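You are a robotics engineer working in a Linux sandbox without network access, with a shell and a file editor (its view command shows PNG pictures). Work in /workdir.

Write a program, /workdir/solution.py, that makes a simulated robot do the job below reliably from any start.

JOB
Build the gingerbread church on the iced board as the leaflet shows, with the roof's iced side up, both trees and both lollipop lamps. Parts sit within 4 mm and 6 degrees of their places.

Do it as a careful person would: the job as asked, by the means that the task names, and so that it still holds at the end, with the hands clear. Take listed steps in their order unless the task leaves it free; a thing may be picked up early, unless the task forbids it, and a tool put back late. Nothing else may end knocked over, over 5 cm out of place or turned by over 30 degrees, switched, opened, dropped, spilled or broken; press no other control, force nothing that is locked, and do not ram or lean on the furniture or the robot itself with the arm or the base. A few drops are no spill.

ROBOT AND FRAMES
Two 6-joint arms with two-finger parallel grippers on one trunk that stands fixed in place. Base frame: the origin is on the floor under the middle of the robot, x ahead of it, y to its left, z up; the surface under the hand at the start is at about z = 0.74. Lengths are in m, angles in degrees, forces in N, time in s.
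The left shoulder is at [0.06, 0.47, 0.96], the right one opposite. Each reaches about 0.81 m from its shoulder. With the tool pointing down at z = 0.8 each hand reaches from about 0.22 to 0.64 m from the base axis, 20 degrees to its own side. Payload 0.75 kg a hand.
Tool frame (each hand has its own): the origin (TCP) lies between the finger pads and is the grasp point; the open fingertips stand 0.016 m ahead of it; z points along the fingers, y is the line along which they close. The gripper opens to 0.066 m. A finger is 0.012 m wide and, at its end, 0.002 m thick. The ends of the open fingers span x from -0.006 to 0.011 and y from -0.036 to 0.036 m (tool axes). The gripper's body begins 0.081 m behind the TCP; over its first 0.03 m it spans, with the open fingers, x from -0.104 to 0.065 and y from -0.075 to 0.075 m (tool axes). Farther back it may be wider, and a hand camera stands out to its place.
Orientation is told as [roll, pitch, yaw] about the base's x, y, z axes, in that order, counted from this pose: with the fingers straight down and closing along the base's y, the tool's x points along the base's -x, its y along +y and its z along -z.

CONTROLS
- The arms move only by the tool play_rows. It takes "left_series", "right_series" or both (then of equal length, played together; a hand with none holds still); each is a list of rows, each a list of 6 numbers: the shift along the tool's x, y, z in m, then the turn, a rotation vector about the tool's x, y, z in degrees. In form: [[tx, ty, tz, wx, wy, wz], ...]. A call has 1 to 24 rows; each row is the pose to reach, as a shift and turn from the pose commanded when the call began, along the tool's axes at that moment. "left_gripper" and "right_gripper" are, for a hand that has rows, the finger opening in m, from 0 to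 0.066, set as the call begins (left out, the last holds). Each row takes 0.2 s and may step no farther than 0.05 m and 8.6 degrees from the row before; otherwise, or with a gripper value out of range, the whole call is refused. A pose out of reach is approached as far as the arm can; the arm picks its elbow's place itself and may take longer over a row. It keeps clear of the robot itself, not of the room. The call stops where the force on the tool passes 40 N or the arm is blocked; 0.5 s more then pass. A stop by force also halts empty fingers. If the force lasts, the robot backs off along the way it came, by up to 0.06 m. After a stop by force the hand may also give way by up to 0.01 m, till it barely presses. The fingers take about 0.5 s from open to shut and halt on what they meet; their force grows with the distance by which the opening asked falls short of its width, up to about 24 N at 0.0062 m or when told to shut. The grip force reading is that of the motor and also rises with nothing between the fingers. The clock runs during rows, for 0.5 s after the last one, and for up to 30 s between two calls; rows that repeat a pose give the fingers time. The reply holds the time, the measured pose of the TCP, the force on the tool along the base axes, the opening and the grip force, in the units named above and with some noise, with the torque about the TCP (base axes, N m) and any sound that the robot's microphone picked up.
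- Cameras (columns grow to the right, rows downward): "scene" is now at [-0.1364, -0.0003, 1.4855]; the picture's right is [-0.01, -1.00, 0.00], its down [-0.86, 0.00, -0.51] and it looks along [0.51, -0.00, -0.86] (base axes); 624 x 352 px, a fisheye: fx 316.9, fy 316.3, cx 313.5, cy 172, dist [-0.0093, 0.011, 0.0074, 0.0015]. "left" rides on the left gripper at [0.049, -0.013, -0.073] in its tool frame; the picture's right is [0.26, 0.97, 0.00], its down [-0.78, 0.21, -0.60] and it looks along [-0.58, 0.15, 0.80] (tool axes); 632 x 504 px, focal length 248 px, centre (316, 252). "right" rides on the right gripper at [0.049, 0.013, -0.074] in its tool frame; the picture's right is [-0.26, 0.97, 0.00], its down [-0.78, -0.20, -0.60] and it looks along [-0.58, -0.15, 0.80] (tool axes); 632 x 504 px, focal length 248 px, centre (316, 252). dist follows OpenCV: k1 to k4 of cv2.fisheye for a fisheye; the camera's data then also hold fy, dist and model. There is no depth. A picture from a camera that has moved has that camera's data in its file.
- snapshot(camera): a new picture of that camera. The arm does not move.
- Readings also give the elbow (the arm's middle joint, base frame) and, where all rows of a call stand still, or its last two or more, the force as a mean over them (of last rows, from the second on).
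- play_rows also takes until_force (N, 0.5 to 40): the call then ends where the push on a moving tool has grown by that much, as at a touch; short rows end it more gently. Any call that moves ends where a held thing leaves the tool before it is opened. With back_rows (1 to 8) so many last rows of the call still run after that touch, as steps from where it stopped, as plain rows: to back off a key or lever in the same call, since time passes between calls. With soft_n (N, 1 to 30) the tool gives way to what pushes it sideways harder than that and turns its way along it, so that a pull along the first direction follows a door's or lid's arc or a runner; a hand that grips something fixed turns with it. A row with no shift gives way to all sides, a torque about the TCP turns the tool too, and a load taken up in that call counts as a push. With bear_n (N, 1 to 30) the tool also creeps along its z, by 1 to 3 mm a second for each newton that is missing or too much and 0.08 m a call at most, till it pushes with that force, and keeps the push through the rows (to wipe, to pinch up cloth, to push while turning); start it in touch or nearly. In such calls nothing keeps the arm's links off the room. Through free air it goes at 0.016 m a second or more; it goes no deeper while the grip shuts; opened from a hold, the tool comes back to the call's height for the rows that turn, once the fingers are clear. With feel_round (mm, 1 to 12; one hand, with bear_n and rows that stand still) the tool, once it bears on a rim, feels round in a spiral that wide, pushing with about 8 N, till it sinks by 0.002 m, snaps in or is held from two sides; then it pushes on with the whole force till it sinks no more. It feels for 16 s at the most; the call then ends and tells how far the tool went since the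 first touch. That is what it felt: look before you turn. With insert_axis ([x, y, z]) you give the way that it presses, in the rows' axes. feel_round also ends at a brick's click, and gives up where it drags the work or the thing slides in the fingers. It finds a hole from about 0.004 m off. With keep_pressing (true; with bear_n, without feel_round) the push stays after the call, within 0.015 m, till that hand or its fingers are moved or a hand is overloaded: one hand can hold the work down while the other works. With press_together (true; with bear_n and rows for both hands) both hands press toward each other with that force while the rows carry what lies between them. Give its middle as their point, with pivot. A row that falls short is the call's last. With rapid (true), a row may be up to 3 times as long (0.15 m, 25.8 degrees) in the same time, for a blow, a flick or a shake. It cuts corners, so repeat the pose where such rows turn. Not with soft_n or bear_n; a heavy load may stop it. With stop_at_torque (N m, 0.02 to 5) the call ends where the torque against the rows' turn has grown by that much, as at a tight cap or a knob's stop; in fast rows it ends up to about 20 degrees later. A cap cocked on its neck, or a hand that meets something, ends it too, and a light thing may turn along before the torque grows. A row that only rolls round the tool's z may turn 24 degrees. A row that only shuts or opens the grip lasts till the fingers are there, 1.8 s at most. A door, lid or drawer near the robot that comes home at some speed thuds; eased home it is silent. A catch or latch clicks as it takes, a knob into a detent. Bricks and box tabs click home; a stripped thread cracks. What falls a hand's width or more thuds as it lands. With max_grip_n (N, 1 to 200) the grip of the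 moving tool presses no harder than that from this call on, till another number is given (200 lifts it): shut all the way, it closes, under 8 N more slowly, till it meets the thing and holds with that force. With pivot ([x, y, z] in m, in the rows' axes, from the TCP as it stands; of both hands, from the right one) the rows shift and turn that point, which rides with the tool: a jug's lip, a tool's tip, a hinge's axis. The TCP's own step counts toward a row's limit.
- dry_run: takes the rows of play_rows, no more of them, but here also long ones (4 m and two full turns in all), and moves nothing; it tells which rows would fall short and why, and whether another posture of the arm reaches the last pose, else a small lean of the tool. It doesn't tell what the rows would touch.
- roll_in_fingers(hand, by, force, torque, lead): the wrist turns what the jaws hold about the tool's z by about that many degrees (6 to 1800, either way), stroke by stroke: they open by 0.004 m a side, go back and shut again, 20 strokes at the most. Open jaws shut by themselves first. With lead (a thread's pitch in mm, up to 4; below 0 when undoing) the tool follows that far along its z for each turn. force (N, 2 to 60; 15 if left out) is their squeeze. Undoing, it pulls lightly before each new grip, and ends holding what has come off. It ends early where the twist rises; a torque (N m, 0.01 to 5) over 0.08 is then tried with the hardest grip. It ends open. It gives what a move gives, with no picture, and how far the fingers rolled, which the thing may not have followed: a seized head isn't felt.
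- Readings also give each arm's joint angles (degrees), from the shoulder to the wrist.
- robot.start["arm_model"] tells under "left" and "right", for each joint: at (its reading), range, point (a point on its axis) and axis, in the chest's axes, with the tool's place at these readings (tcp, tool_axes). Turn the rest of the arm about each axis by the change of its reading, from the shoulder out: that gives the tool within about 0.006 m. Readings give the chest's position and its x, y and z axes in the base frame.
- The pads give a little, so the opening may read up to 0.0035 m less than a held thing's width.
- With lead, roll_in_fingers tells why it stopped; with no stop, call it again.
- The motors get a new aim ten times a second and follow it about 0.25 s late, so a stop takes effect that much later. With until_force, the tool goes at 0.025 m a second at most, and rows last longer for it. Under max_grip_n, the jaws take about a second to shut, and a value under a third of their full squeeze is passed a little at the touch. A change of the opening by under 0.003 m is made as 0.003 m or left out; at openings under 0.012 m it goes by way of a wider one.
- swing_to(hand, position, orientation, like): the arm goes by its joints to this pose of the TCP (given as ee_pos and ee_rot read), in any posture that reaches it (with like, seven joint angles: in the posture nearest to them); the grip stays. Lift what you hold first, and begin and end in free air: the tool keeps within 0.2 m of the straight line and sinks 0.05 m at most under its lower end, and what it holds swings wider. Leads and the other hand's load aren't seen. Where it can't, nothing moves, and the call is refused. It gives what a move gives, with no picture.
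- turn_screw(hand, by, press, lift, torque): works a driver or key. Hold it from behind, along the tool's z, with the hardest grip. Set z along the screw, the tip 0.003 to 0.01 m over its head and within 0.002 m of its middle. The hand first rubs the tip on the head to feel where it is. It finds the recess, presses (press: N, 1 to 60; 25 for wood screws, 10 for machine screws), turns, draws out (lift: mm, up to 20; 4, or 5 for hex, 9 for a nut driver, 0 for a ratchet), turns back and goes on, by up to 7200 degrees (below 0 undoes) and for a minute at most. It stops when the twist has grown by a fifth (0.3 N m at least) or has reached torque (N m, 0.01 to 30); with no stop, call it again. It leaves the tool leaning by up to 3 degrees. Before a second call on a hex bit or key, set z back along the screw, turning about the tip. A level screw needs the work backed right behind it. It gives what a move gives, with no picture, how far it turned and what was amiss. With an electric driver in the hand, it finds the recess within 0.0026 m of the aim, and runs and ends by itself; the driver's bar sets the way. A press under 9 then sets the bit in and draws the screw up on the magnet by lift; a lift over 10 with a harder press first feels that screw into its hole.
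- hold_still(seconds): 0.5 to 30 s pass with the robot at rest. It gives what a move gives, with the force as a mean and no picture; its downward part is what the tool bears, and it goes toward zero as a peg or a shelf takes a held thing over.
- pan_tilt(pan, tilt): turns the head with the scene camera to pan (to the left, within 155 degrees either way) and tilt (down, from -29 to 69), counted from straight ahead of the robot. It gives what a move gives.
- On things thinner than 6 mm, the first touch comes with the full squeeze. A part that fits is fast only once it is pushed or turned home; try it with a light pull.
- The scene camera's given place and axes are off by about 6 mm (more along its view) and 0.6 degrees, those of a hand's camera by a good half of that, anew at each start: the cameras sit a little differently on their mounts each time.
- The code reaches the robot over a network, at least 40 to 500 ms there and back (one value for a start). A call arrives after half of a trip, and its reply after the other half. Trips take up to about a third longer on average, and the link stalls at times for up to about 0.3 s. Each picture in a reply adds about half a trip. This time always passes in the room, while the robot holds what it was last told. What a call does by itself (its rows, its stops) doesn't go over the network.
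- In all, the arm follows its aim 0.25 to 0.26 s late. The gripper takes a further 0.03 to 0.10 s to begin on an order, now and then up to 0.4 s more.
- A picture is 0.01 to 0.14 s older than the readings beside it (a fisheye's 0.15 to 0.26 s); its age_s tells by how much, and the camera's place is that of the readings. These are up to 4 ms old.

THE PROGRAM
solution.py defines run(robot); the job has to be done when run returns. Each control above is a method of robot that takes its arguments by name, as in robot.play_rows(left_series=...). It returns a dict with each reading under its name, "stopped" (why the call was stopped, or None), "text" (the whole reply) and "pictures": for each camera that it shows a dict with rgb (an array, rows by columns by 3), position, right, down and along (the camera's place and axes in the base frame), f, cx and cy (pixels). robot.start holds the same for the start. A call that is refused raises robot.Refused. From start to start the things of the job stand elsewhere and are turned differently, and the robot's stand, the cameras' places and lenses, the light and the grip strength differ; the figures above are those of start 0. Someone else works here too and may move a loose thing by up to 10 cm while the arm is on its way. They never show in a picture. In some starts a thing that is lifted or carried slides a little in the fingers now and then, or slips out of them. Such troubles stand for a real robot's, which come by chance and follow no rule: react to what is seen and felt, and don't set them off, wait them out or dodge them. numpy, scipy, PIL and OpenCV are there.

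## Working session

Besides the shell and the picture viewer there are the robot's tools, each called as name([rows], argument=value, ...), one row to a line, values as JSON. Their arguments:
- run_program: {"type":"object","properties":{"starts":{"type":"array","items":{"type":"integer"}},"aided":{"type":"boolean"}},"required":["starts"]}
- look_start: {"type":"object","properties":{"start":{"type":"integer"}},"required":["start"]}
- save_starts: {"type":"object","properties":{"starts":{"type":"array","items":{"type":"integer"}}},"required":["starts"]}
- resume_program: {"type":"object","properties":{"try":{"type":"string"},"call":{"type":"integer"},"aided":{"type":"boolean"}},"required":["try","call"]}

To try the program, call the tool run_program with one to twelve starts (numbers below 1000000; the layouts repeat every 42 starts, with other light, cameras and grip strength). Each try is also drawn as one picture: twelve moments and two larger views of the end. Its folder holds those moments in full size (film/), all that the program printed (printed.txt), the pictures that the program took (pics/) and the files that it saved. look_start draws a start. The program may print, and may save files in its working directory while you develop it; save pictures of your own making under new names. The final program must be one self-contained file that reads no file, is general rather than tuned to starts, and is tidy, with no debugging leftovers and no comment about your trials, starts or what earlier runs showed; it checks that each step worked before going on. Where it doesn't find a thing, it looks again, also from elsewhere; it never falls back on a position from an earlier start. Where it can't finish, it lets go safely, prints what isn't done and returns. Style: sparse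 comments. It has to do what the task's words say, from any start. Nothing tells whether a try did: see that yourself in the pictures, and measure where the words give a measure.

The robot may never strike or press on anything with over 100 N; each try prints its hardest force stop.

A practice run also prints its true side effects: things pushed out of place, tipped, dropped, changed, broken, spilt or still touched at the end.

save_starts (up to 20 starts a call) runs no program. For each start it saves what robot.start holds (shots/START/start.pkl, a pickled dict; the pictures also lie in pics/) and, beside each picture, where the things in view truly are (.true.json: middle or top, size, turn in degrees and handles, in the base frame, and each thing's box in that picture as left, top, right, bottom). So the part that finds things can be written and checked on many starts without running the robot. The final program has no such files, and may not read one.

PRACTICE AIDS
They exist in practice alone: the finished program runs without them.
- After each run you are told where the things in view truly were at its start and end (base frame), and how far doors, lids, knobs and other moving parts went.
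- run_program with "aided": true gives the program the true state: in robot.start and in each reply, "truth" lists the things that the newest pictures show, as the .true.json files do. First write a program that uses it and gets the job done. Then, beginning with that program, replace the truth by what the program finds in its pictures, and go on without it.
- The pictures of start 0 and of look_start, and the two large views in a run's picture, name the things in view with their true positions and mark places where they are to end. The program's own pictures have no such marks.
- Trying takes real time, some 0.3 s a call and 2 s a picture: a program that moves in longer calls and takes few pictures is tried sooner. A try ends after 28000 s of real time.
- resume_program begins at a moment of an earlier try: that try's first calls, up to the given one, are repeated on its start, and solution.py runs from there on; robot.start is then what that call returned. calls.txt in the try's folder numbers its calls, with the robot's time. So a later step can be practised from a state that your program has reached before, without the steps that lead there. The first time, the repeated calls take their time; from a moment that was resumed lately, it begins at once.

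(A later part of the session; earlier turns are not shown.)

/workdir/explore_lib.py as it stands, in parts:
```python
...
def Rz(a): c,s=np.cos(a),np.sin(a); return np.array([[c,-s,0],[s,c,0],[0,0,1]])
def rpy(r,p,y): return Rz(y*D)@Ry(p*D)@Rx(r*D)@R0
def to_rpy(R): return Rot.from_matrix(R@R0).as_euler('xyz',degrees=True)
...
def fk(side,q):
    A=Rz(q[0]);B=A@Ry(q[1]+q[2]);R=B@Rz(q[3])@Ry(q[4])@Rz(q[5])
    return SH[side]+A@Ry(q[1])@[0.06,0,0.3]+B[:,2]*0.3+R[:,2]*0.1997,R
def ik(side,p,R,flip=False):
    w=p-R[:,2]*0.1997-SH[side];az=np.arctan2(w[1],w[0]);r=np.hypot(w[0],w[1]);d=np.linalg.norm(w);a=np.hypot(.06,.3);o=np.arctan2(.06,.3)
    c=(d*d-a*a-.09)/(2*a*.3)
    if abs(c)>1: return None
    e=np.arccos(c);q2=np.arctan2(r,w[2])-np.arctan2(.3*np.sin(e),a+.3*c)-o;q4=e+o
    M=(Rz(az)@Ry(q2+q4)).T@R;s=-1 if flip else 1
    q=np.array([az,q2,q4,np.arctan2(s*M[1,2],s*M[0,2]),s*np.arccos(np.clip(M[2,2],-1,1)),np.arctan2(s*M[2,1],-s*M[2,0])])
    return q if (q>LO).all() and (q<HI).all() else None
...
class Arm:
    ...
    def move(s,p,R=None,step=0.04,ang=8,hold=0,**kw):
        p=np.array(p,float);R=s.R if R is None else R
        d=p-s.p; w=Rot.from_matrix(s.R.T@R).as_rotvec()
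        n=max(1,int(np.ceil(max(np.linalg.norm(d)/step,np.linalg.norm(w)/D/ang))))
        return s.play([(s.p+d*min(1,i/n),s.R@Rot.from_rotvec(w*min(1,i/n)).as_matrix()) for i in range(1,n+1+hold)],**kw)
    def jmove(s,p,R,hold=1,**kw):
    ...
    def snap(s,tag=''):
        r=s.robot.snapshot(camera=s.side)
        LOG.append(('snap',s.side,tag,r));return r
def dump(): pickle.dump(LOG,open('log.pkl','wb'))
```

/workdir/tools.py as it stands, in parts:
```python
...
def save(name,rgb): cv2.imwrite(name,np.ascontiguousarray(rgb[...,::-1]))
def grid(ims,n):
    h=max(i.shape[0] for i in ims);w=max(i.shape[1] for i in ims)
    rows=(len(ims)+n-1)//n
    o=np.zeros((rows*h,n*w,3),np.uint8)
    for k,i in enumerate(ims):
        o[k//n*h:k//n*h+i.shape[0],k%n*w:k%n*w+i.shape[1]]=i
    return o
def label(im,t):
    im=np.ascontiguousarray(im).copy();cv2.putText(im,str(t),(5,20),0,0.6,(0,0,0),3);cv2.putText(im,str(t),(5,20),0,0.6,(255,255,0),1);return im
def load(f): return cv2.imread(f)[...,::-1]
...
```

```bash
cd /workdir; sed -i 's/\[0.06,0,0.3\]/[0.05955,0,0.3]/; s/np.hypot(.06,.3)/np.hypot(.05955,.3)/; s/np.arctan2(.06,.3)/np.arctan2(.05955,.3)/' explore_lib.py; cat >> explore_lib.py <<'EOF'
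def view(side,T,az,el,dist,beta=14):
    """camera at dist from T, looking along azimuth az, el below the horizon"""
    R=rpy(0,-(90-el-beta),az);v=Rz(az*D)@[np.cos(el*D),0,-np.sin(el*D)]
    return np.array(T)-v*dist-R@[0.049,-0.0125 if side=='left' else 0.0125,-0.074],R
def goto(A,p,R,zs=0.97):
    if ik(A.side,p,R) is None: print('unreachable',p.round(3),to_rpy(R).round());return False
    up=lambda p,R:next(np.r_[p[:2],z] for z in np.linspace(max(zs,p[2]),p[2],8) if ik(A.side,np.r_[p[:2],z],R) is not None)
    if A.p[2]<zs: A.move(up(A.p,A.R))
    A.jmove(up(p,R),R,hold=0);A.move(p,hold=3);return True
EOF
cat > exp.py <<'EOF'
VL=[('board',[0.40,0.14,0.75],-45,75,0.22),('board',[0.40,0.14,0.75],-45,60,0.25),('board',[0.45,0.22,0.75],-45,70,0.13),('board',[0.34,0.22,0.75],-45,70,0.13),
('board',[0.34,0.10,0.75],-45,70,0.13),('board',[0.34,0.04,0.75],-60,65,0.13),('board',[0.44,0.05,0.75],-50,60,0.14),('board',[0.44,0.14,0.75],-50,65,0.13),
('board',[0.35,0.20,0.755],0,35,0.16),('board',[0.44,0.20,0.755],0,40,0.16),('board',[0.35,0.08,0.755],0,35,0.16),('board',[0.36,0.12,0.755],-90,45,0.16),
('nave',[0.46,0.33,0.78],60,40,0.15),('nave',[0.42,0.33,0.78],60,40,0.13),('nave',[0.50,0.33,0.78],60,40,0.13),
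('gable',[0.46,0.53,0.80],-90,30,0.16),('gable',[0.46,0.53,0.80],-60,40,0.16),('gable',[0.46,0.53,0.80],-90,55,0.16),
('roof',[0.29,0.53,0.785],-90,30,0.16),('roof',[0.29,0.53,0.785],-50,40,0.17),('roof',[0.29,0.464,0.785],60,45,0.17),
('lol',[0.25,0.33,0.78],0,45,0.15),('lol',[0.29,0.35,0.76],-20,70,0.17),('lol',[0.29,0.35,0.77],70,45,0.15),
('tray',[0.37,0.43,0.76],0,70,0.28),('tray',[0.46,0.43,0.76],0,65,0.22),('tray',[0.30,0.45,0.76],0,70,0.2),
('tw',[0.48,-0.058,0.81],-80,30,0.15),('tw',[0.48,-0.058,0.81],-60,35,0.17),('tree',[0.365,-0.057,0.78],-90,35,0.12),('tree',[0.365,-0.057,0.78],-70,45,0.12)]
VR=[('tw',[0.48,-0.258,0.81],90,30,0.15),('tw',[0.48,-0.258,0.81],60,40,0.16),('tree',[0.365,-0.257,0.785],90,35,0.12),('tree',[0.365,-0.257,0.785],65,45,0.12),
('tray',[0.38,-0.16,0.76],20,70,0.28),('tray',[0.42,-0.16,0.76],20,60,0.22),('tray',[0.3,-0.16,0.76],45,70,0.22),('cap',[0.27,-0.07,0.755],45,70,0.12),('cap',[0.27,-0.07,0.755],20,35,0.17),
('cross',[0.255,-0.24,0.785],30,35,0.15),('cross',[0.255,-0.24,0.785],90,35,0.14),('spire',[0.22,-0.18,0.785],45,40,0.17),
('board',[0.34,0.06,0.75],60,60,0.16),('board',[0.38,0.1,0.75],60,50,0.22)]
def run(robot):
    t0=time.time()
    L=Arm(robot,'left');R=Arm(robot,'right')
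    R.jmove([0.28,-0.45,1.05],rpy(0,0,0))
    for tag,T,az,el,d in VL:
        if goto(L,*view('left',T,az,el,d)): L.snap(tag)
    goto(L,np.array([0.3,0.5,1.05]),rpy(0,0,0))
    for tag,T,az,el,d in VR:
        if goto(R,*view('right',T,az,el,d)): R.snap(tag)
    goto(R,np.array([0.28,-0.45,1.05]),rpy(0,0,0))
    for g in (0.04,0.02,0.006,0):
        R.move(R.p,hold=4,grip=g);R.snap('grip');L.move(L.p,hold=4,grip=g);L.snap('grip')
    print(robot.dry_run(left_series=[[0,0,0.01,0,0,0]]))
    dump();print(time.time()-t0)
EOF
cat explore_lib.py exp.py > solution.py; python3 -c "
from solution import *
for s,V in (('left',VL),('right',VR)):
    for v in V:
        p,R=view(s,*v[1:]);q=ik(s,p,R);print(v[0],p.round(3),None if q is None else (q/D).round())
"
```

```text
board [0.404 0.154 0.889] [-43.  26.  86.  -0.  67.   2.]
board [0.368 0.189 0.909] [-42.   8. 112.  -1.  44.   4.]
board [0.467 0.22  0.804] [-31.  33.  93.  -2.  48.  15.]
board [0.357 0.22  0.804] [-40.  21. 116.  -1.  37.   6.]
board [0.357 0.1   0.804] [-51.  33.  94.   1.  48.  -7.]
board [0.354 0.04  0.805] [-55.  38.  85.  -1.  47.   6.]
board [0.448 0.06  0.814] [-46.  42.  76.  -1.  46.   5.]
board [0.454 0.142 0.805] [-39.  36.  87.  -3.  46.  13.]
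board [0.304 0.213 0.823] [ -66.   15.  136.   77.   38. -133.]
board [0.401 0.213 0.827] [ -49.   19.  123.   66.   29. -106.]
board [0.304 0.092 0.823] [ -73.   28.  110.   60.   47. -118.]
board [0.372 0.153 0.83 ] [-34.  22. 113. -47.  35.  93.]
nave [0.433 0.309 0.845] [ -40.   26.  105.   41.   63. -124.]
nave [0.401 0.322 0.832] [ -41.   23.  114.   42.   59. -129.]
nave [0.481 0.322 0.832] [ -35.   32.   98.   42.   62. -119.]
gable [0.473 0.581 0.864] [ 32.  38.  84. -38.  87. 134.]
gable [0.451 0.57  0.872] [ 31.  20. 110. -43.  60. 116.]
gable [0.473 0.55  0.88 ] [ 20.  24.  95. -21.  70. 119.]
roof [0.302 0.581 0.849] [ 46.  21. 120. -30.  78. 153.]
roof [0.269 0.574 0.863] [ 55.  -2. 144. -42.  57. 135.]
roof [0.259 0.436 0.867] [ -40.  -12.  151.   39.   54. -127.]
lol [0.224 0.342 0.848] [ -64.  -17.  162.   56.   34. -112.]
lol [0.293 0.362 0.851] [-25.  -6. 142.   1.  38.  -6.]
lol [0.269 0.33  0.838] [ -54.   10.  132.   30.   60. -144.]
tray [0.331 0.442 0.955] [ -6. -16. 128.   1.  62.  -7.]
tray [0.429 0.442 0.896] [ -5.   4. 119.   1.  46.  -6.]
tray [0.288 0.462 0.879] [ -2. -16. 145.   0.  46.  -2.]
tw [ 0.485 -0.014  0.869] [-41.  45.  70. -49.  38.  72.]
tw [ 0.464 -0.005  0.884] [-47.  36.  80. -20.  25.  29.]
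tree [ 0.378 -0.044  0.825] [-50.  43.  81. -50.  33.  77.]
tree [ 0.375 -0.048  0.827] [-56.  42.  77. -13.  31.  23.]
tw [ 0.492 -0.301  0.869] [   3.   29.   99.   54.   62. -118.]
tw [ 0.471 -0.298  0.882] [ 11.  14. 116.  50.  35. -87.]
tree [ 0.378 -0.27   0.83 ] [  12.   18.  126.   63.   46. -128.]
tree [ 0.374 -0.267  0.832] [ 22.  11. 133.  59.  24. -96.]
tray [ 0.347 -0.185  0.955] [ 46.   8. 100.  -3.  66.  27.]
tray [ 0.384 -0.186  0.893] [ 44.  13. 109.  -9.  45.  30.]
tray [ 0.296 -0.182  0.898] [ 51.   7. 114.  -1.  53.   6.]
cap [ 0.29  -0.068  0.799] [61. 32. 97. -2. 46. 17.]
cap [ 0.224 -0.1    0.829] [ 83.  19. 126. -72.  38. 123.]
cross [ 0.229 -0.269  0.847] [  68.   -9.  162. -107.   25.  139.]
cross [ 0.268 -0.269  0.842] [  19.    3.  148.   74.   40. -136.]
spire [ 0.196 -0.222  0.863] [ 72. -12. 156. -77.  16.  99.]
board [0.345 0.043 0.831] [61. 44. 67. -0. 53.  1.]
board [0.358 0.038 0.873] [59. 36. 77.  0. 41. -1.]
```

run_program(starts=[35], aided=true)

```text
start 35: the program ran to its end; ended at 265 s after 203 calls; force stops 0; side effects: none; picture: runs/006_start35/film.png
truly, at the start (base frame, m): iced cake board middle [0.409, 0.14, 0.751], turned -90.0 degrees; gingerbread gable middle [0.46, 0.53, 0.804], turned 0.0 degrees; nave wall middle [0.46, 0.396, 0.781], turned 0.0 degrees; roof panel middle [0.29, 0.53, 0.785], turned 0.0 degrees; tower wall middle [0.482, -0.058, 0.81], turned -1.0 degrees; tower wall middle [0.481, -0.192, 0.81], turned -1.0 degrees; cookie tree half middle [0.367, -0.057, 0.779], turned -1.0 degrees; cookie tree half middle [0.366, -0.191, 0.785], turned -1.0 degrees; lollipop middle [0.25, 0.33, 0.782], turned -90.0 degrees; gingerbread gable middle [0.46, 0.464, 0.804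], turned 0.0 degrees; nave wall middle [0.46, 0.33, 0.781], turned 0.0 degrees; roof panel middle [0.29, 0.464, 0.785], turned 0.0 degrees; tower wall middle [0.481, -0.124, 0.81], turned -1.0 degrees; tower wall middle [0.48, -0.258, 0.81], turned -1.0 degrees; cookie tree half middle [0.366, -0.123, 0.779], turned -1.0 degrees; cookie tree half middle [0.365, -0.257, 0.785], turned -1.0 degrees
truly, at the end (base frame, m): iced cake board middle [0.409, 0.14, 0.751], turned -90.0 degrees; gingerbread gable middle [0.46, 0.53, 0.804], turned 0.0 degrees; nave wall middle [0.46, 0.396, 0.781], turned 0.0 degrees; roof panel middle [0.29, 0.53, 0.785], turned 0.0 degrees; tower wall middle [0.482, -0.058, 0.81], turned -1.0 degrees; tower wall middle [0.481, -0.192, 0.81], turned -1.0 degrees; cookie tree half middle [0.367, -0.057, 0.779], turned -1.0 degrees; cookie tree half middle [0.366, -0.191, 0.785], turned -1.0 degrees; lollipop middle [0.25, 0.33, 0.782], turned -90.0 degrees; gingerbread gable middle [0.46, 0.464, 0.804], turned 0.0 degrees; nave wall middle [0.46, 0.33, 0.781], turned 0.0 degrees; roof panel middle [0.29, 0.464, 0.785], turned 0.0 degrees; tower wall middle [0.481, -0.124, 0.81], turned -1.0 degrees; tower wall middle [0.48, -0.258, 0.81], turned -1.0 degrees; cookie tree half middle [0.366, -0.123, 0.779], turned -1.0 degrees; cookie tree half middle [0.365, -0.257, 0.785], turned -1.0 degrees
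{'stopped': None, 'text': 'every row is in reach', 'every row is in reach': '', 'truth': [{'name': 'iced cake board', 'centre': [0.409, 0.14, 0.751], 'size': [0.28, 0.215, 0.023], 'yaw': -90.0, 'tilt': 0, 'foot_top_z': [0.74, 0.763]}, {'name': 'gingerbread gable', 'centre': [0.46, 0.53, 0.804], 'size': [0.126, 0.006, 0.112], 'yaw': 0.0, 'tilt': 0, 'foot_top_z': [0.748, 0.86]}, {'name': 'nave wall', 'centre': [0.46, 0.396, 0.781], 'size': [0.14, 0.006, 0.066], 'yaw': 0.0, 'tilt': 0, 'foot_top_z': [0.748, 0.814]}, {'name': 'roof panel', 'centre': [0.29, 0.53, 0.785], 'size': [0.146, 0.006, 0.074], 'yaw': 0.0, 'tilt': 0, 'foot_top_z': [0.748, 0.822]}, {'name': 'tower wall', 'centre': [0.482, -0.058, 0.81], 'size': [0.068, 0.006, 0.125], 'yaw': -1.0, 'tilt': 0, 'foot_top_z': [0.748, 0.873]}, {'name': 'tower wall', 'centre': [0.481, -0.192, 0.81], 'size': [0.068, 0.006, 0.125], 'yaw': -1.0, 'tilt': 0, 'foot_top_z': [0.748, 0.873]}, {'name': 'cookie tree half', 'centre': [0.367, -0.057, 0.779], 'size': [0.052, 0.006, 0.062], 'yaw': -1.0, 'tilt': 0, 'foot_top_z': [0.748, 0.81]}, {'name': 'cookie tree half', 'centre': [0.366, -0.191, 0.785], 'size': [0.052, 0.006, 0.074], 'yaw': -1.0, 'tilt': 0, 'foot_top_z': [0.748, 0.822]}, {'name': 'lollipop', 'centre': [0.25, 0.33, 0.782], 'size': [0.018, 0.018, 0.069], 'yaw': -90.0, 'tilt': 0, 'foot_top_z': [0.748, 0.817]}, {'name': 'gingerbread gable', 'centre': [0.46, 0.464, 0.804], 'size': [0.126, 0.006, 0.112], 'yaw': 0.0, 'tilt': 0, 'foot_top_z': [0.748, 0.86]}, {'name': 'nave wall', 'centre': [0.46, 0.33, 0.781], 'size': [0.14, 0.006, 0.066], 'yaw': 0.0, 'tilt': 0, 'foot_top_z': [0.748, 0.814]}, {'name': 'roof panel', 'centre': [0.29, 0.464, 0.785], 'size': [0.146, 0.006, 0.074], 'yaw': 0.0, 'tilt': 0, 'foot_top_z': [0.748, 0.822]}, {'name':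 'tower wall', 'centre': [0.481, -0.124, 0.81], 'size': [0.068, 0.006, 0.125], 'yaw': -1.0, 'tilt': 0, 'foot_top_z': [0.748, 0.873]}, {'name': 'tower wall', 'centre': [0.48, -0.258, 0.81], 'size': [0.068, 0.006, 0.125], 'yaw': -1.0, 'tilt': 0, 'foot_top_z': [0.748, 0.873]}, {'name': 'cookie tree half', 'centre': [0.366, -0.123, 0.779], 'size': [0.052, 0.006, 0.062], 'yaw': -1.0, 'tilt': 0, 'foot_top_z': [0.748, 0.81]}, {'name': 'cookie tree half', 'centre': [0.365, -0.257, 0.785], 'size': [0.052, 0.006, 0.074], 'yaw': -1.0, 'tilt': 0, 'foot_top_z': [0.748, 0.822]}], 'pictures': {}}
97.64230394363403
```

```bash
cd /workdir; ls runs; ls runs/*start35
```

```text
002_start1
005_start40
006_start35
calls.txt
film
film.png
log.pkl
pics
printed.txt
solution.py
```

```bash
cd /workdir; cat >> tools.py <<'EOF'
def log(run): return pickle.load(open(f'runs/{run}/log.pkl','rb'))
def snaps(run): return [(e[1],e[2],e[3]['pictures'][e[1]],e[3]) for e in log(run) if e[0]=='snap']
def show(S,ids,out,n=3,scale=1):
    save(out,grid([label(cv2.resize(np.ascontiguousarray(S[i][2]['rgb'][::-1,::-1]),None,fx=scale,fy=scale,interpolation=cv2.INTER_CUBIC),f'{i} {S[i][1]}') for i in ids],n))
EOF
python3 -c "
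from tools import *
S=snaps('006_start35');print(len(S),S[0][3].keys())
show(S,[0,3,4,9,12,15,18,21,24],'tmp/a.png');show(S,[27,29,31,33,38,40,45,49,51],'tmp/b.png')
"
```

```text
53 dict_keys(['stopped', 'text', 'taken', 'truth', 'pictures'])
```

View /workdir/tmp/a.png

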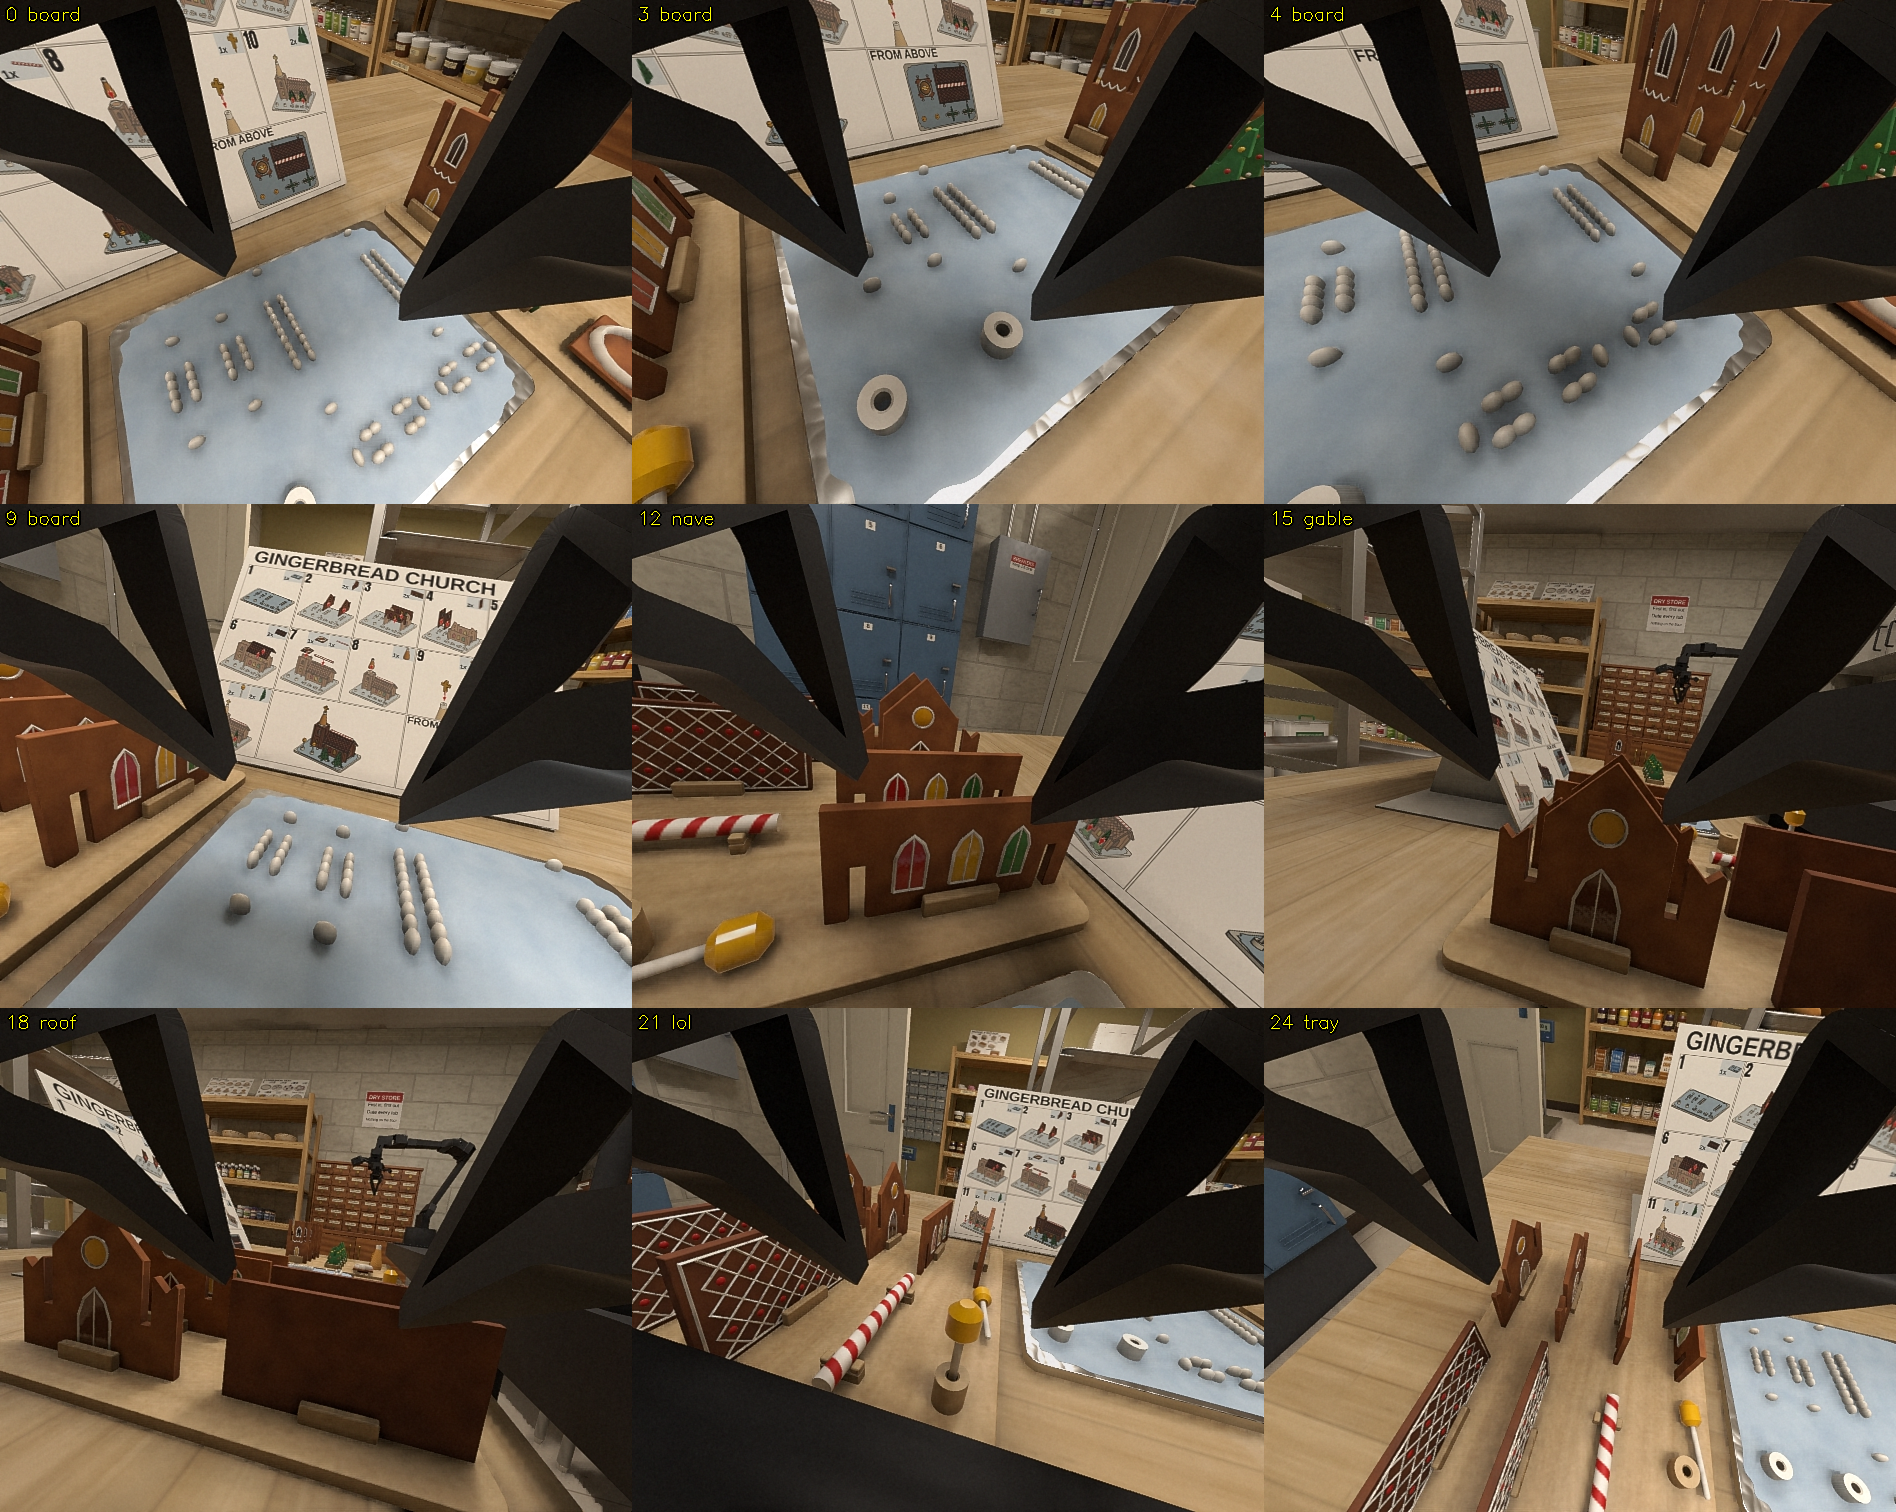

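View /workdir/tmp/b.png

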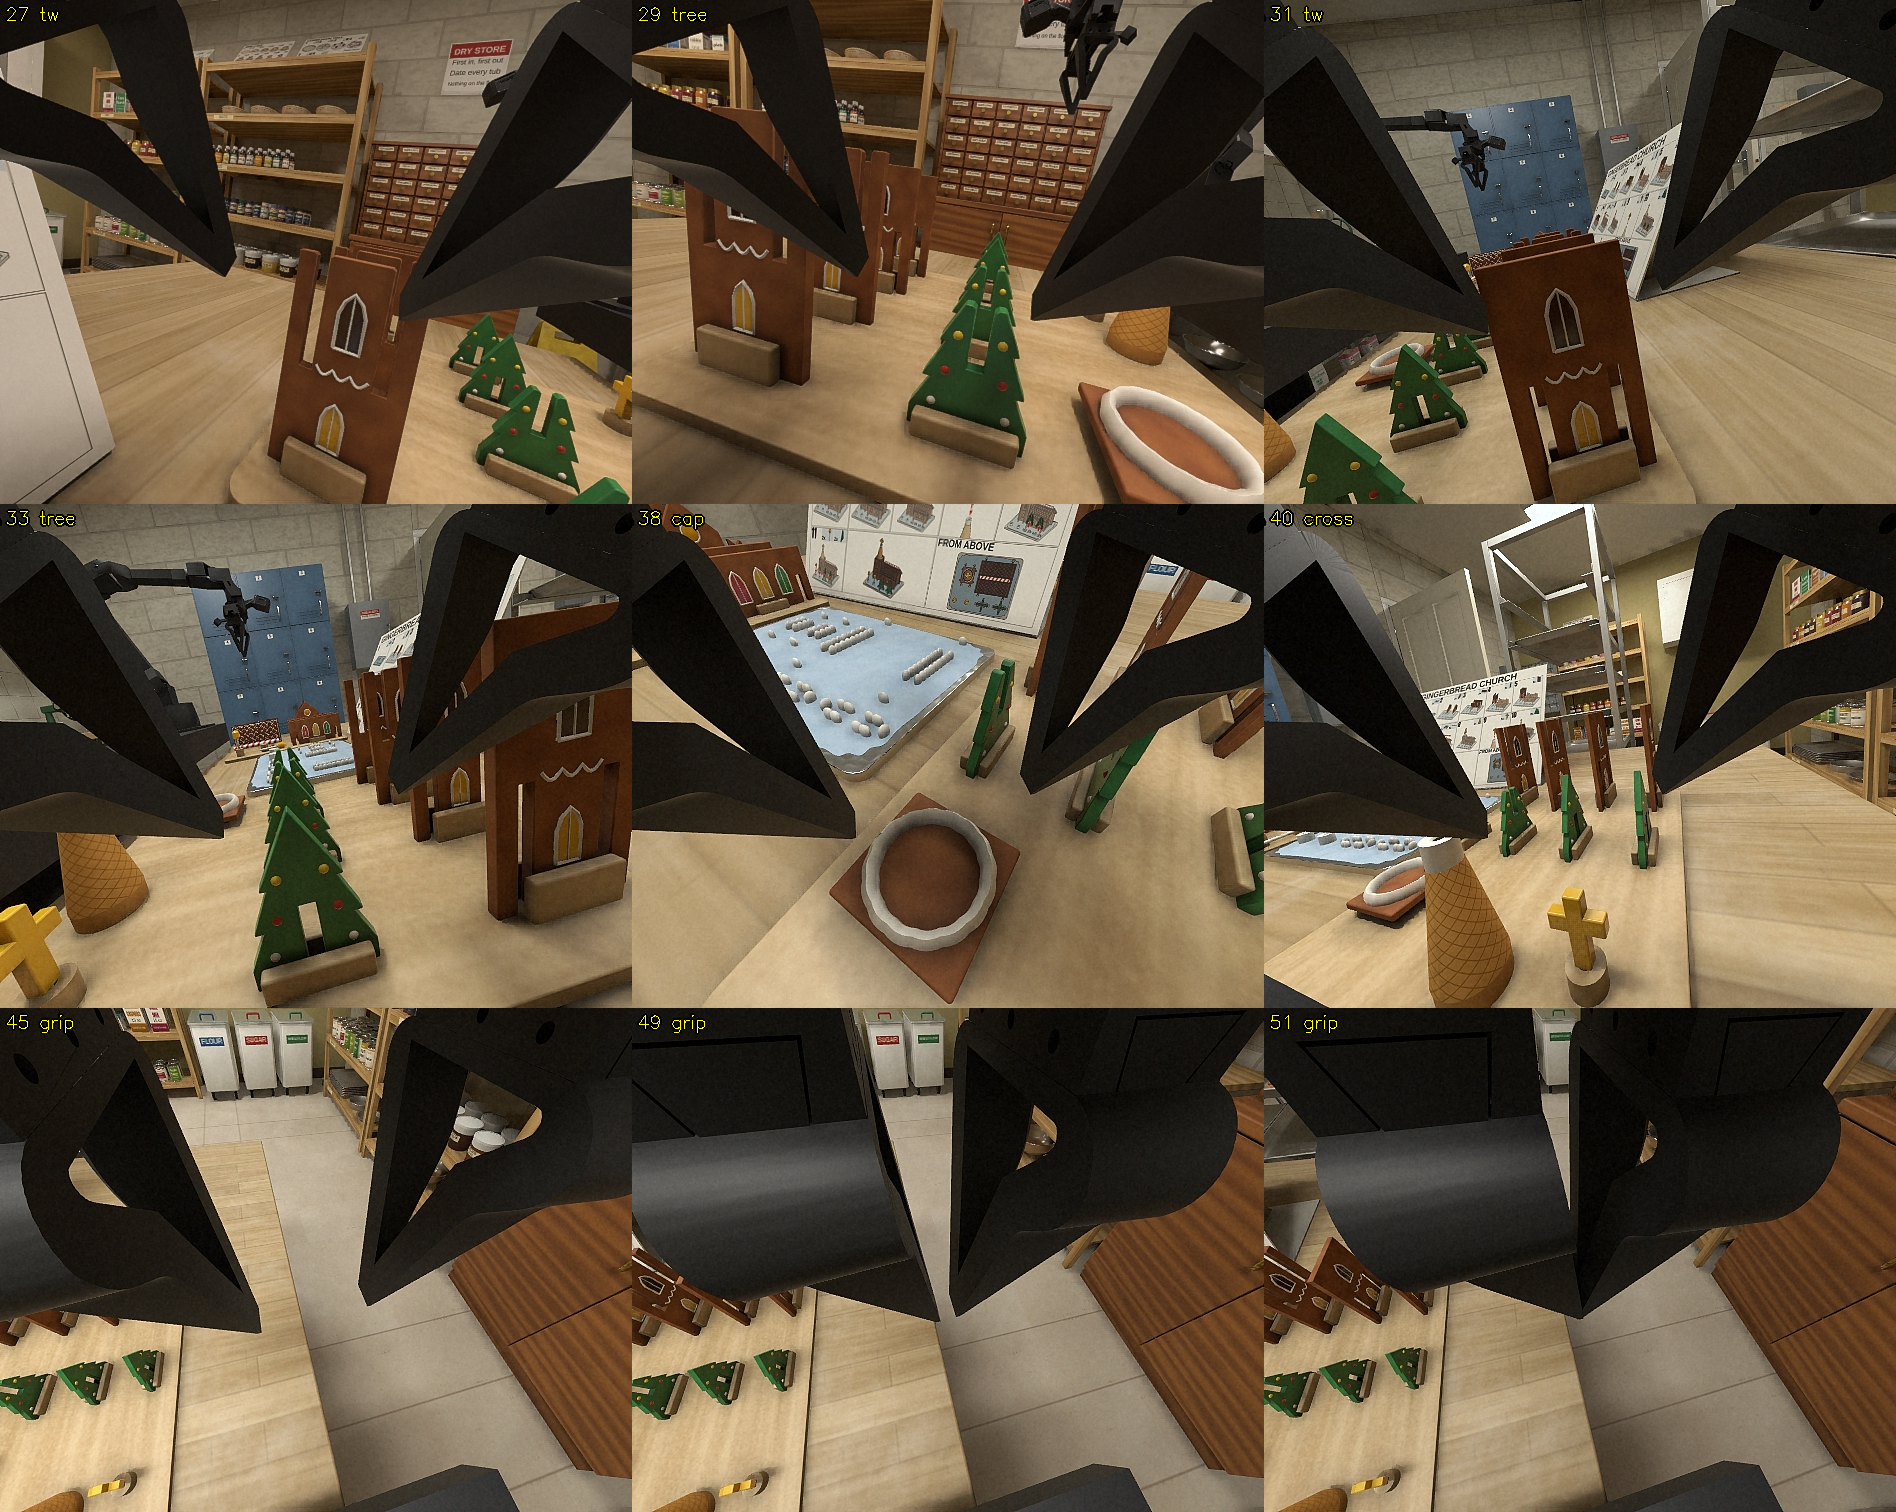

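```bash
cd /workdir; cat > sfm.py <<'EOF'
from tools import *
from scipy.spatial.transform import Rotation as Rot
from scipy.optimize import least_squares
import scipy.sparse as sp, sys
import scipy.sparse.linalg as spl
def pose(p):
    R=np.array([p['right'],p['down'],p['along']]).T;u,_,v=np.linalg.svd(R);return u@v,np.array(p['position'])
def sfm(P,sides):
    sift=cv2.SIFT_create(3000,contrastThreshold=0.015);F=[]
    for p in P:
        g=cv2.cvtColor(p['rgb'],cv2.COLOR_RGB2GRAY);dark=cv2.morphologyEx((p['rgb'].max(2)<55).astype(np.uint8),cv2.MORPH_OPEN,np.ones((9,9)))
        k,d=sift.detectAndCompute(cv2.resize(g,None,fx=2,fy=2,interpolation=cv2.INTER_CUBIC),cv2.resize(1-cv2.dilate(dark,np.ones((11,11))),None,fx=2,fy=2,interpolation=0))
        xy=(np.array([a.pt for a in k])-0.25+0.5)/2-0.5;d=np.sqrt(d/d.sum(1,keepdims=True));F.append(((xy-[p['cx']-.5,p['cy']-.5])/p['f'],d.astype('f')))
    T=[pose(p) for p in P];n=len(P)
    def match(T,tol,ratio):
        M=[]
        for i in range(n):
            for j in range(i):
                if T[i][0][:,2]@T[j][0][:,2]<0.1: continue
                S=F[i][1]@F[j][1].T
                a=np.c_[F[i][0],np.ones(len(S))]@T[i][0].T;b=np.c_[F[j][0],np.ones(S.shape[1])]@T[j][0].T
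                a/=np.linalg.norm(a,axis=1)[:,None];b/=np.linalg.norm(b,axis=1)[:,None];t=T[j][1]-T[i][1]
                k=S.argmax(1);s1=S[np.arange(len(S)),k];mut=S.argmax(0)[k]==np.arange(len(S));S[np.arange(len(S)),k]=0;s2=S.max(1)
                ok=mut&(np.sqrt(2-2*s1.clip(max=1))<ratio*np.sqrt(2-2*s2));ii=np.nonzero(ok)[0];k=k[ii]
                nn=np.cross(a[ii],t);nn/=np.linalg.norm(nn,axis=1)[:,None];g=np.abs((nn*b[k]).sum(1))<tol;ii=ii[g];k=k[g]
                if len(ii)<12: continue
                if tol>0.02:
                    E,m=cv2.findEssentialMat(F[i][0][ii],F[j][0][k],np.eye(3),cv2.RANSAC,0.999,1/248)
                    if m is None or m.sum()<12: continue
                    ii=ii[m.ravel()>0];k=k[m.ravel()>0]
                M+=[((i,x),(j,y)) for x,y in zip(ii,k)]
        par={}
        def find(x):
            while par.setdefault(x,x)!=x: x=par[x]
            return x
        for a,b in M: par[find(a)]=find(b)
        G={}
        for x in list(par): G.setdefault(find(x),[]).append(x)
        return [g for g in G.values() if len(set(c for c,_ in g))==len(g)]
    T0=T
    for tol,ratio in ((0.12,0.75),(0.006,0.85)):
        G=match(T,tol,ratio);X=[];ci=[];pi=[];uv=[]
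        for g in G:
            A=np.zeros((3,3));b=np.zeros(3)
            for c,k in g:
                d=T[c][0]@np.r_[F[c][0][k],1];d/=np.linalg.norm(d);Q=np.eye(3)-np.outer(d,d);A+=Q;b+=Q@T[c][1]
            x=np.linalg.solve(A+1e-9*np.eye(3),b)
            if min((x-T[c][1])@T[c][0][:,2] for c,k in g)<0.04 or np.linalg.eigvalsh(A)[0]<1e-4: continue
            for c,k in g: ci.append(c);pi.append(len(X));uv.append(F[c][0][k])
            X.append(x)
        X=np.array(X);ci=np.array(ci);pi=np.array(pi);uv=np.array(uv);R=np.array([t[0] for t in T]);C=np.array([t[1] for t in T])
        for it in range(40):
            d=X[pi]-C[ci];y=np.einsum('nji,nj->ni',R[ci],d);z=np.maximum(y[:,2],0.02);r=(y[:,:2]/z[:,None]-uv)*248.3;e=np.linalg.norm(r,axis=1)
            sc=max(0.5,(20 if tol>0.02 else 2)*0.8**it);w=1/np.sqrt(1+(e/sc)**2)*(y[:,2]>0.02)
            Jp=np.zeros((len(y),2,3));Jp[:,0,0]=Jp[:,1,1]=1/z;Jp[:,:,2]=-y[:,:2]/z[:,None]**2;JX=np.einsum('nij,nkj->nik',Jp,R[ci])*248.3*w[:,None,None]
            Jw=np.cross(JX,d[:,None,:]);J=np.concatenate([Jw,-JX,JX],2)
            cols=np.concatenate([ci[:,None]*6+np.arange(6),n*6+pi[:,None]*3+np.arange(3)],1)
            J=sp.csr_matrix((J.ravel(),(np.repeat(np.arange(2*len(y)),9),np.repeat(cols,2,0).ravel())),shape=(2*len(y),n*6+3*len(X)))
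            pw=np.r_[np.tile([1/0.05]*3+[1/0.005]*3,n)*0.5,np.zeros(3*len(X))]**2
            pr=np.r_[np.concatenate([np.r_[Rot.from_matrix(R[c]@T0[c][0].T).as_rotvec(),C[c]-T0[c][1]] for c in range(n)]),np.zeros(3*len(X))]
            H=(J.T@J+sp.diags(pw));H=H+sp.diags(H.diagonal()*1e-5+1e-1)
            dx=-spl.spsolve(H.tocsc(),J.T@(r*w[:,None]).ravel()+pw*pr)
            R=Rot.from_rotvec(dx[:n*6].reshape(n,6)[:,:3]).as_matrix()@R;C=C+dx[:n*6].reshape(n,6)[:,3:];X=X+dx[n*6:].reshape(-1,3)
        T=list(zip(R,C));print(len(X),len(e),np.median(e),[int(((ci==c)&(e<1)).sum()) for c in range(n)])
    good=np.array([np.all(e[pi==k]<1) for k in range(len(X))])
    return T,X[good]
if __name__=='__main__':
    S=snaps(sys.argv[1])[:int(sys.argv[2])];T,X=sfm([s[2] for s in S],None);pickle.dump((T,X),open('tmp/sfm_%s.pkl'%sys.argv[1],'wb'))
    for i,(s,t) in enumerate(zip(S,T)):
        R,C=pose(s[2]);print(i,s[0],((t[1]-C)*1000).round(1),Rot.from_matrix(t[0]@R.T).as_rotvec(degrees=True).round(2))
EOF
time python3 sfm.py 006_start35 45
```

```text
Still running in the background as job /tmp/bash_jobs.1000/e9c9ca614590 (pid 1548).
```

```bash
cd /workdir; kill -- -$(cat /tmp/bash_jobs.1000/e9c9ca614590/pid); cat /tmp/bash_jobs.1000/e9c9ca614590/stdout; python3 - <<'EOF'
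s=open('/workdir/sfm.py').read()
s=s.replace("            dx=-spl.spsolve(H.tocsc(),J.T@(r*w[:,None]).ravel()+pw*pr)\n","""            g=J.T@(r*w[:,None]).ravel()+pw*pr;H=H.tocsr();m=n*6;Hpp=H[m:,m:].tobsr((3,3));Hi=sp.bsr_matrix((np.linalg.inv(Hpp.data),Hpp.indices,Hpp.indptr),shape=Hpp.shape).tocsr()
            W=H[:m,m:];WH=W@Hi;dc=-np.linalg.solve((H[:m,:m]-WH@W.T).toarray(),g[:m]-WH@g[m:]);dx=np.r_[dc,-Hi@(g[m:]+W.T@dc)]
""")
s=s.replace("S=F[i][1]@F[j][1].T","S=F[i][1]@F[j][1].T").replace("mut=S.argmax(0)[k]==np.arange(len(S))","mut=S.max(0)[k]==s1").replace("G=match(T,tol,ratio);","G=match(T,tol,ratio);print('tracks',len(G),flush=True);")
s=s.replace("good=np.array([np.all(e[pi==k]<1) for k in range(len(X))])","good=np.bincount(pi,e>1,len(X))==0")
open('/workdir/sfm.py','w').write(s)
EOF
export OMP_NUM_THREADS=1 OPENBLAS_NUM_THREADS=1; time timeout 550 python3 sfm.py 006_start35 45
```

```text
tracks 5522
5264 14771 0.12420502759294119 [442, 502, 329, 354, 255, 210, 307, 421, 630, 571, 615, 257, 250, 216, 203, 314, 345, 219, 305, 345, 88, 438, 375, 87, 318, 237, 247, 312, 425, 256, 229, 88, 218, 115, 259, 336, 322, 374, 284, 360, 232, 95, 298, 279, 320]
tracks 7213
6939 20148 0.14579274075712859 [583, 668, 433, 476, 346, 318, 392, 499, 763, 714, 739, 399, 341, 284, 264, 418, 506, 371, 406, 514, 123, 512, 516, 160, 427, 320, 352, 462, 569, 376, 314, 164, 318, 195, 406, 470, 446, 497, 391, 502, 359, 174, 452, 408, 481]
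0 left [-1.2 -2.3 -1.8] [-1.74  0.43 -1.17]
1 left [ 0.1 -3.6  0.2] [-1.27 -0.04 -0.89]
2 left [ 0.  -1.4 -1.8] [-1.4  -0.2  -0.76]
3 left [-0.7 -2.  -1.3] [-1.27 -0.05 -0.55]
4 left [-1.7 -2.9 -1.8] [-1.42  0.45 -0.78]
5 left [-1.9 -3.9 -1.8] [-1.35  0.44 -0.84]
6 left [ 0.1 -3.6 -1.4] [-1.32  0.09 -0.9 ]
7 left [ 0.2 -2.7 -1.8] [-1.34 -0.12 -0.77]
8 left [-1.5  1.5  0.2] [ 0.59  1.8  -0.31]
9 left [-0.4  0.4  0.3] [-0.18  1.36 -0.66]
10 left [-1.2  0.1 -0.9] [ 0.47  1.89 -0.66]
11 left [ 0.6 -3.6  0.5] [-0.71 -1.16  0.29]
12 left [-1.7  3.2 -0.3] [-1.08  1.95 -0.81]
13 left [-2.5  3.5  0.1] [-0.99  1.97 -0.66]
14 left [-1.1  3.5 -0.5] [-1.1   1.72 -0.94]
15 left [2.1 0.4 3.2] [-0.11 -2.71  0.35]
16 left [3.6 2.7 2.8] [ 0.71 -2.07  0.31]
17 left [1.9 0.7 0.9] [-0.54 -2.1  -0.48]
18 left [0.4 2.6 3. ] [ 0.65 -2.45  0.56]
19 left [2.7 5.3 3.2] [ 1.61 -1.57  0.42]
20 left [-5.5  0.2 -7.1] [-0.54  2.   -0.59]
21 left [-2.7  0.4  1.7] [-0.06  1.59 -0.63]
22 left [-0.3 -1.5 -0.1] [-1.14 -0.4  -0.5 ]
23 left [-18.8   6.4  -0.1] [-0.97  2.23 -0.95]
24 left [ 1.  -0.2  1.2] [-1.28 -0.82 -1.12]
25 left [2.1 1.  0.4] [-0.91 -0.9  -0.79]
26 left [0.8 0.6 0.7] [-0.88 -0.97 -0.66]
27 left [ 2.1 -6.1  1.6] [-0.95 -1.    0.3 ]
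28 left [ 2.8 -5.1  1.6] [-0.82 -0.7  -0.19]
29 left [ 0.3 -5.6  1.3] [-0.96 -0.84  0.38]
30 left [-0.1 -5.7  0.1] [-1.11 -0.22 -0.45]
31 right [-3.2  3.7  0.2] [-0.46  1.2   2.08]
32 right [ 0.1  2.  -0.3] [-0.6   0.94  2.07]
33 right [-3.6  3.8  1.3] [0.2  0.96 2.36]
34 right [-1.   3.8  0.2] [-0.03  0.74  2.28]
35 right [ 2.3 -4.8 -2. ] [-2.47 -0.72  0.31]
36 right [ 2.6 -3.8 -1.9] [-2.35 -0.59  0.55]
37 right [ 2.5 -2.  -1.5] [-2.19 -0.83  0.79]
38 right [ 3.  -1.2 -2.2] [-2.01 -1.1   1.03]
39 right [5.4 1.9 2. ] [-0.43 -2.64  0.52]
40 right [5.3 2.7 2.5] [-0.06 -2.5   0.86]
41 right [-3.9  6.2  1.7] [0.67 0.75 2.34]
42 right [5.3 2.6 1. ] [-0.69 -2.54  0.42]
43 right [ 2.6  1.1 -2.1] [-1.97 -1.35  0.47]
44 right [ 2.8  1.8 -1. ] [-1.94 -1.21  0.52]
real	1m16.075s
user	1m16.870s
sys	0m8.898s
```

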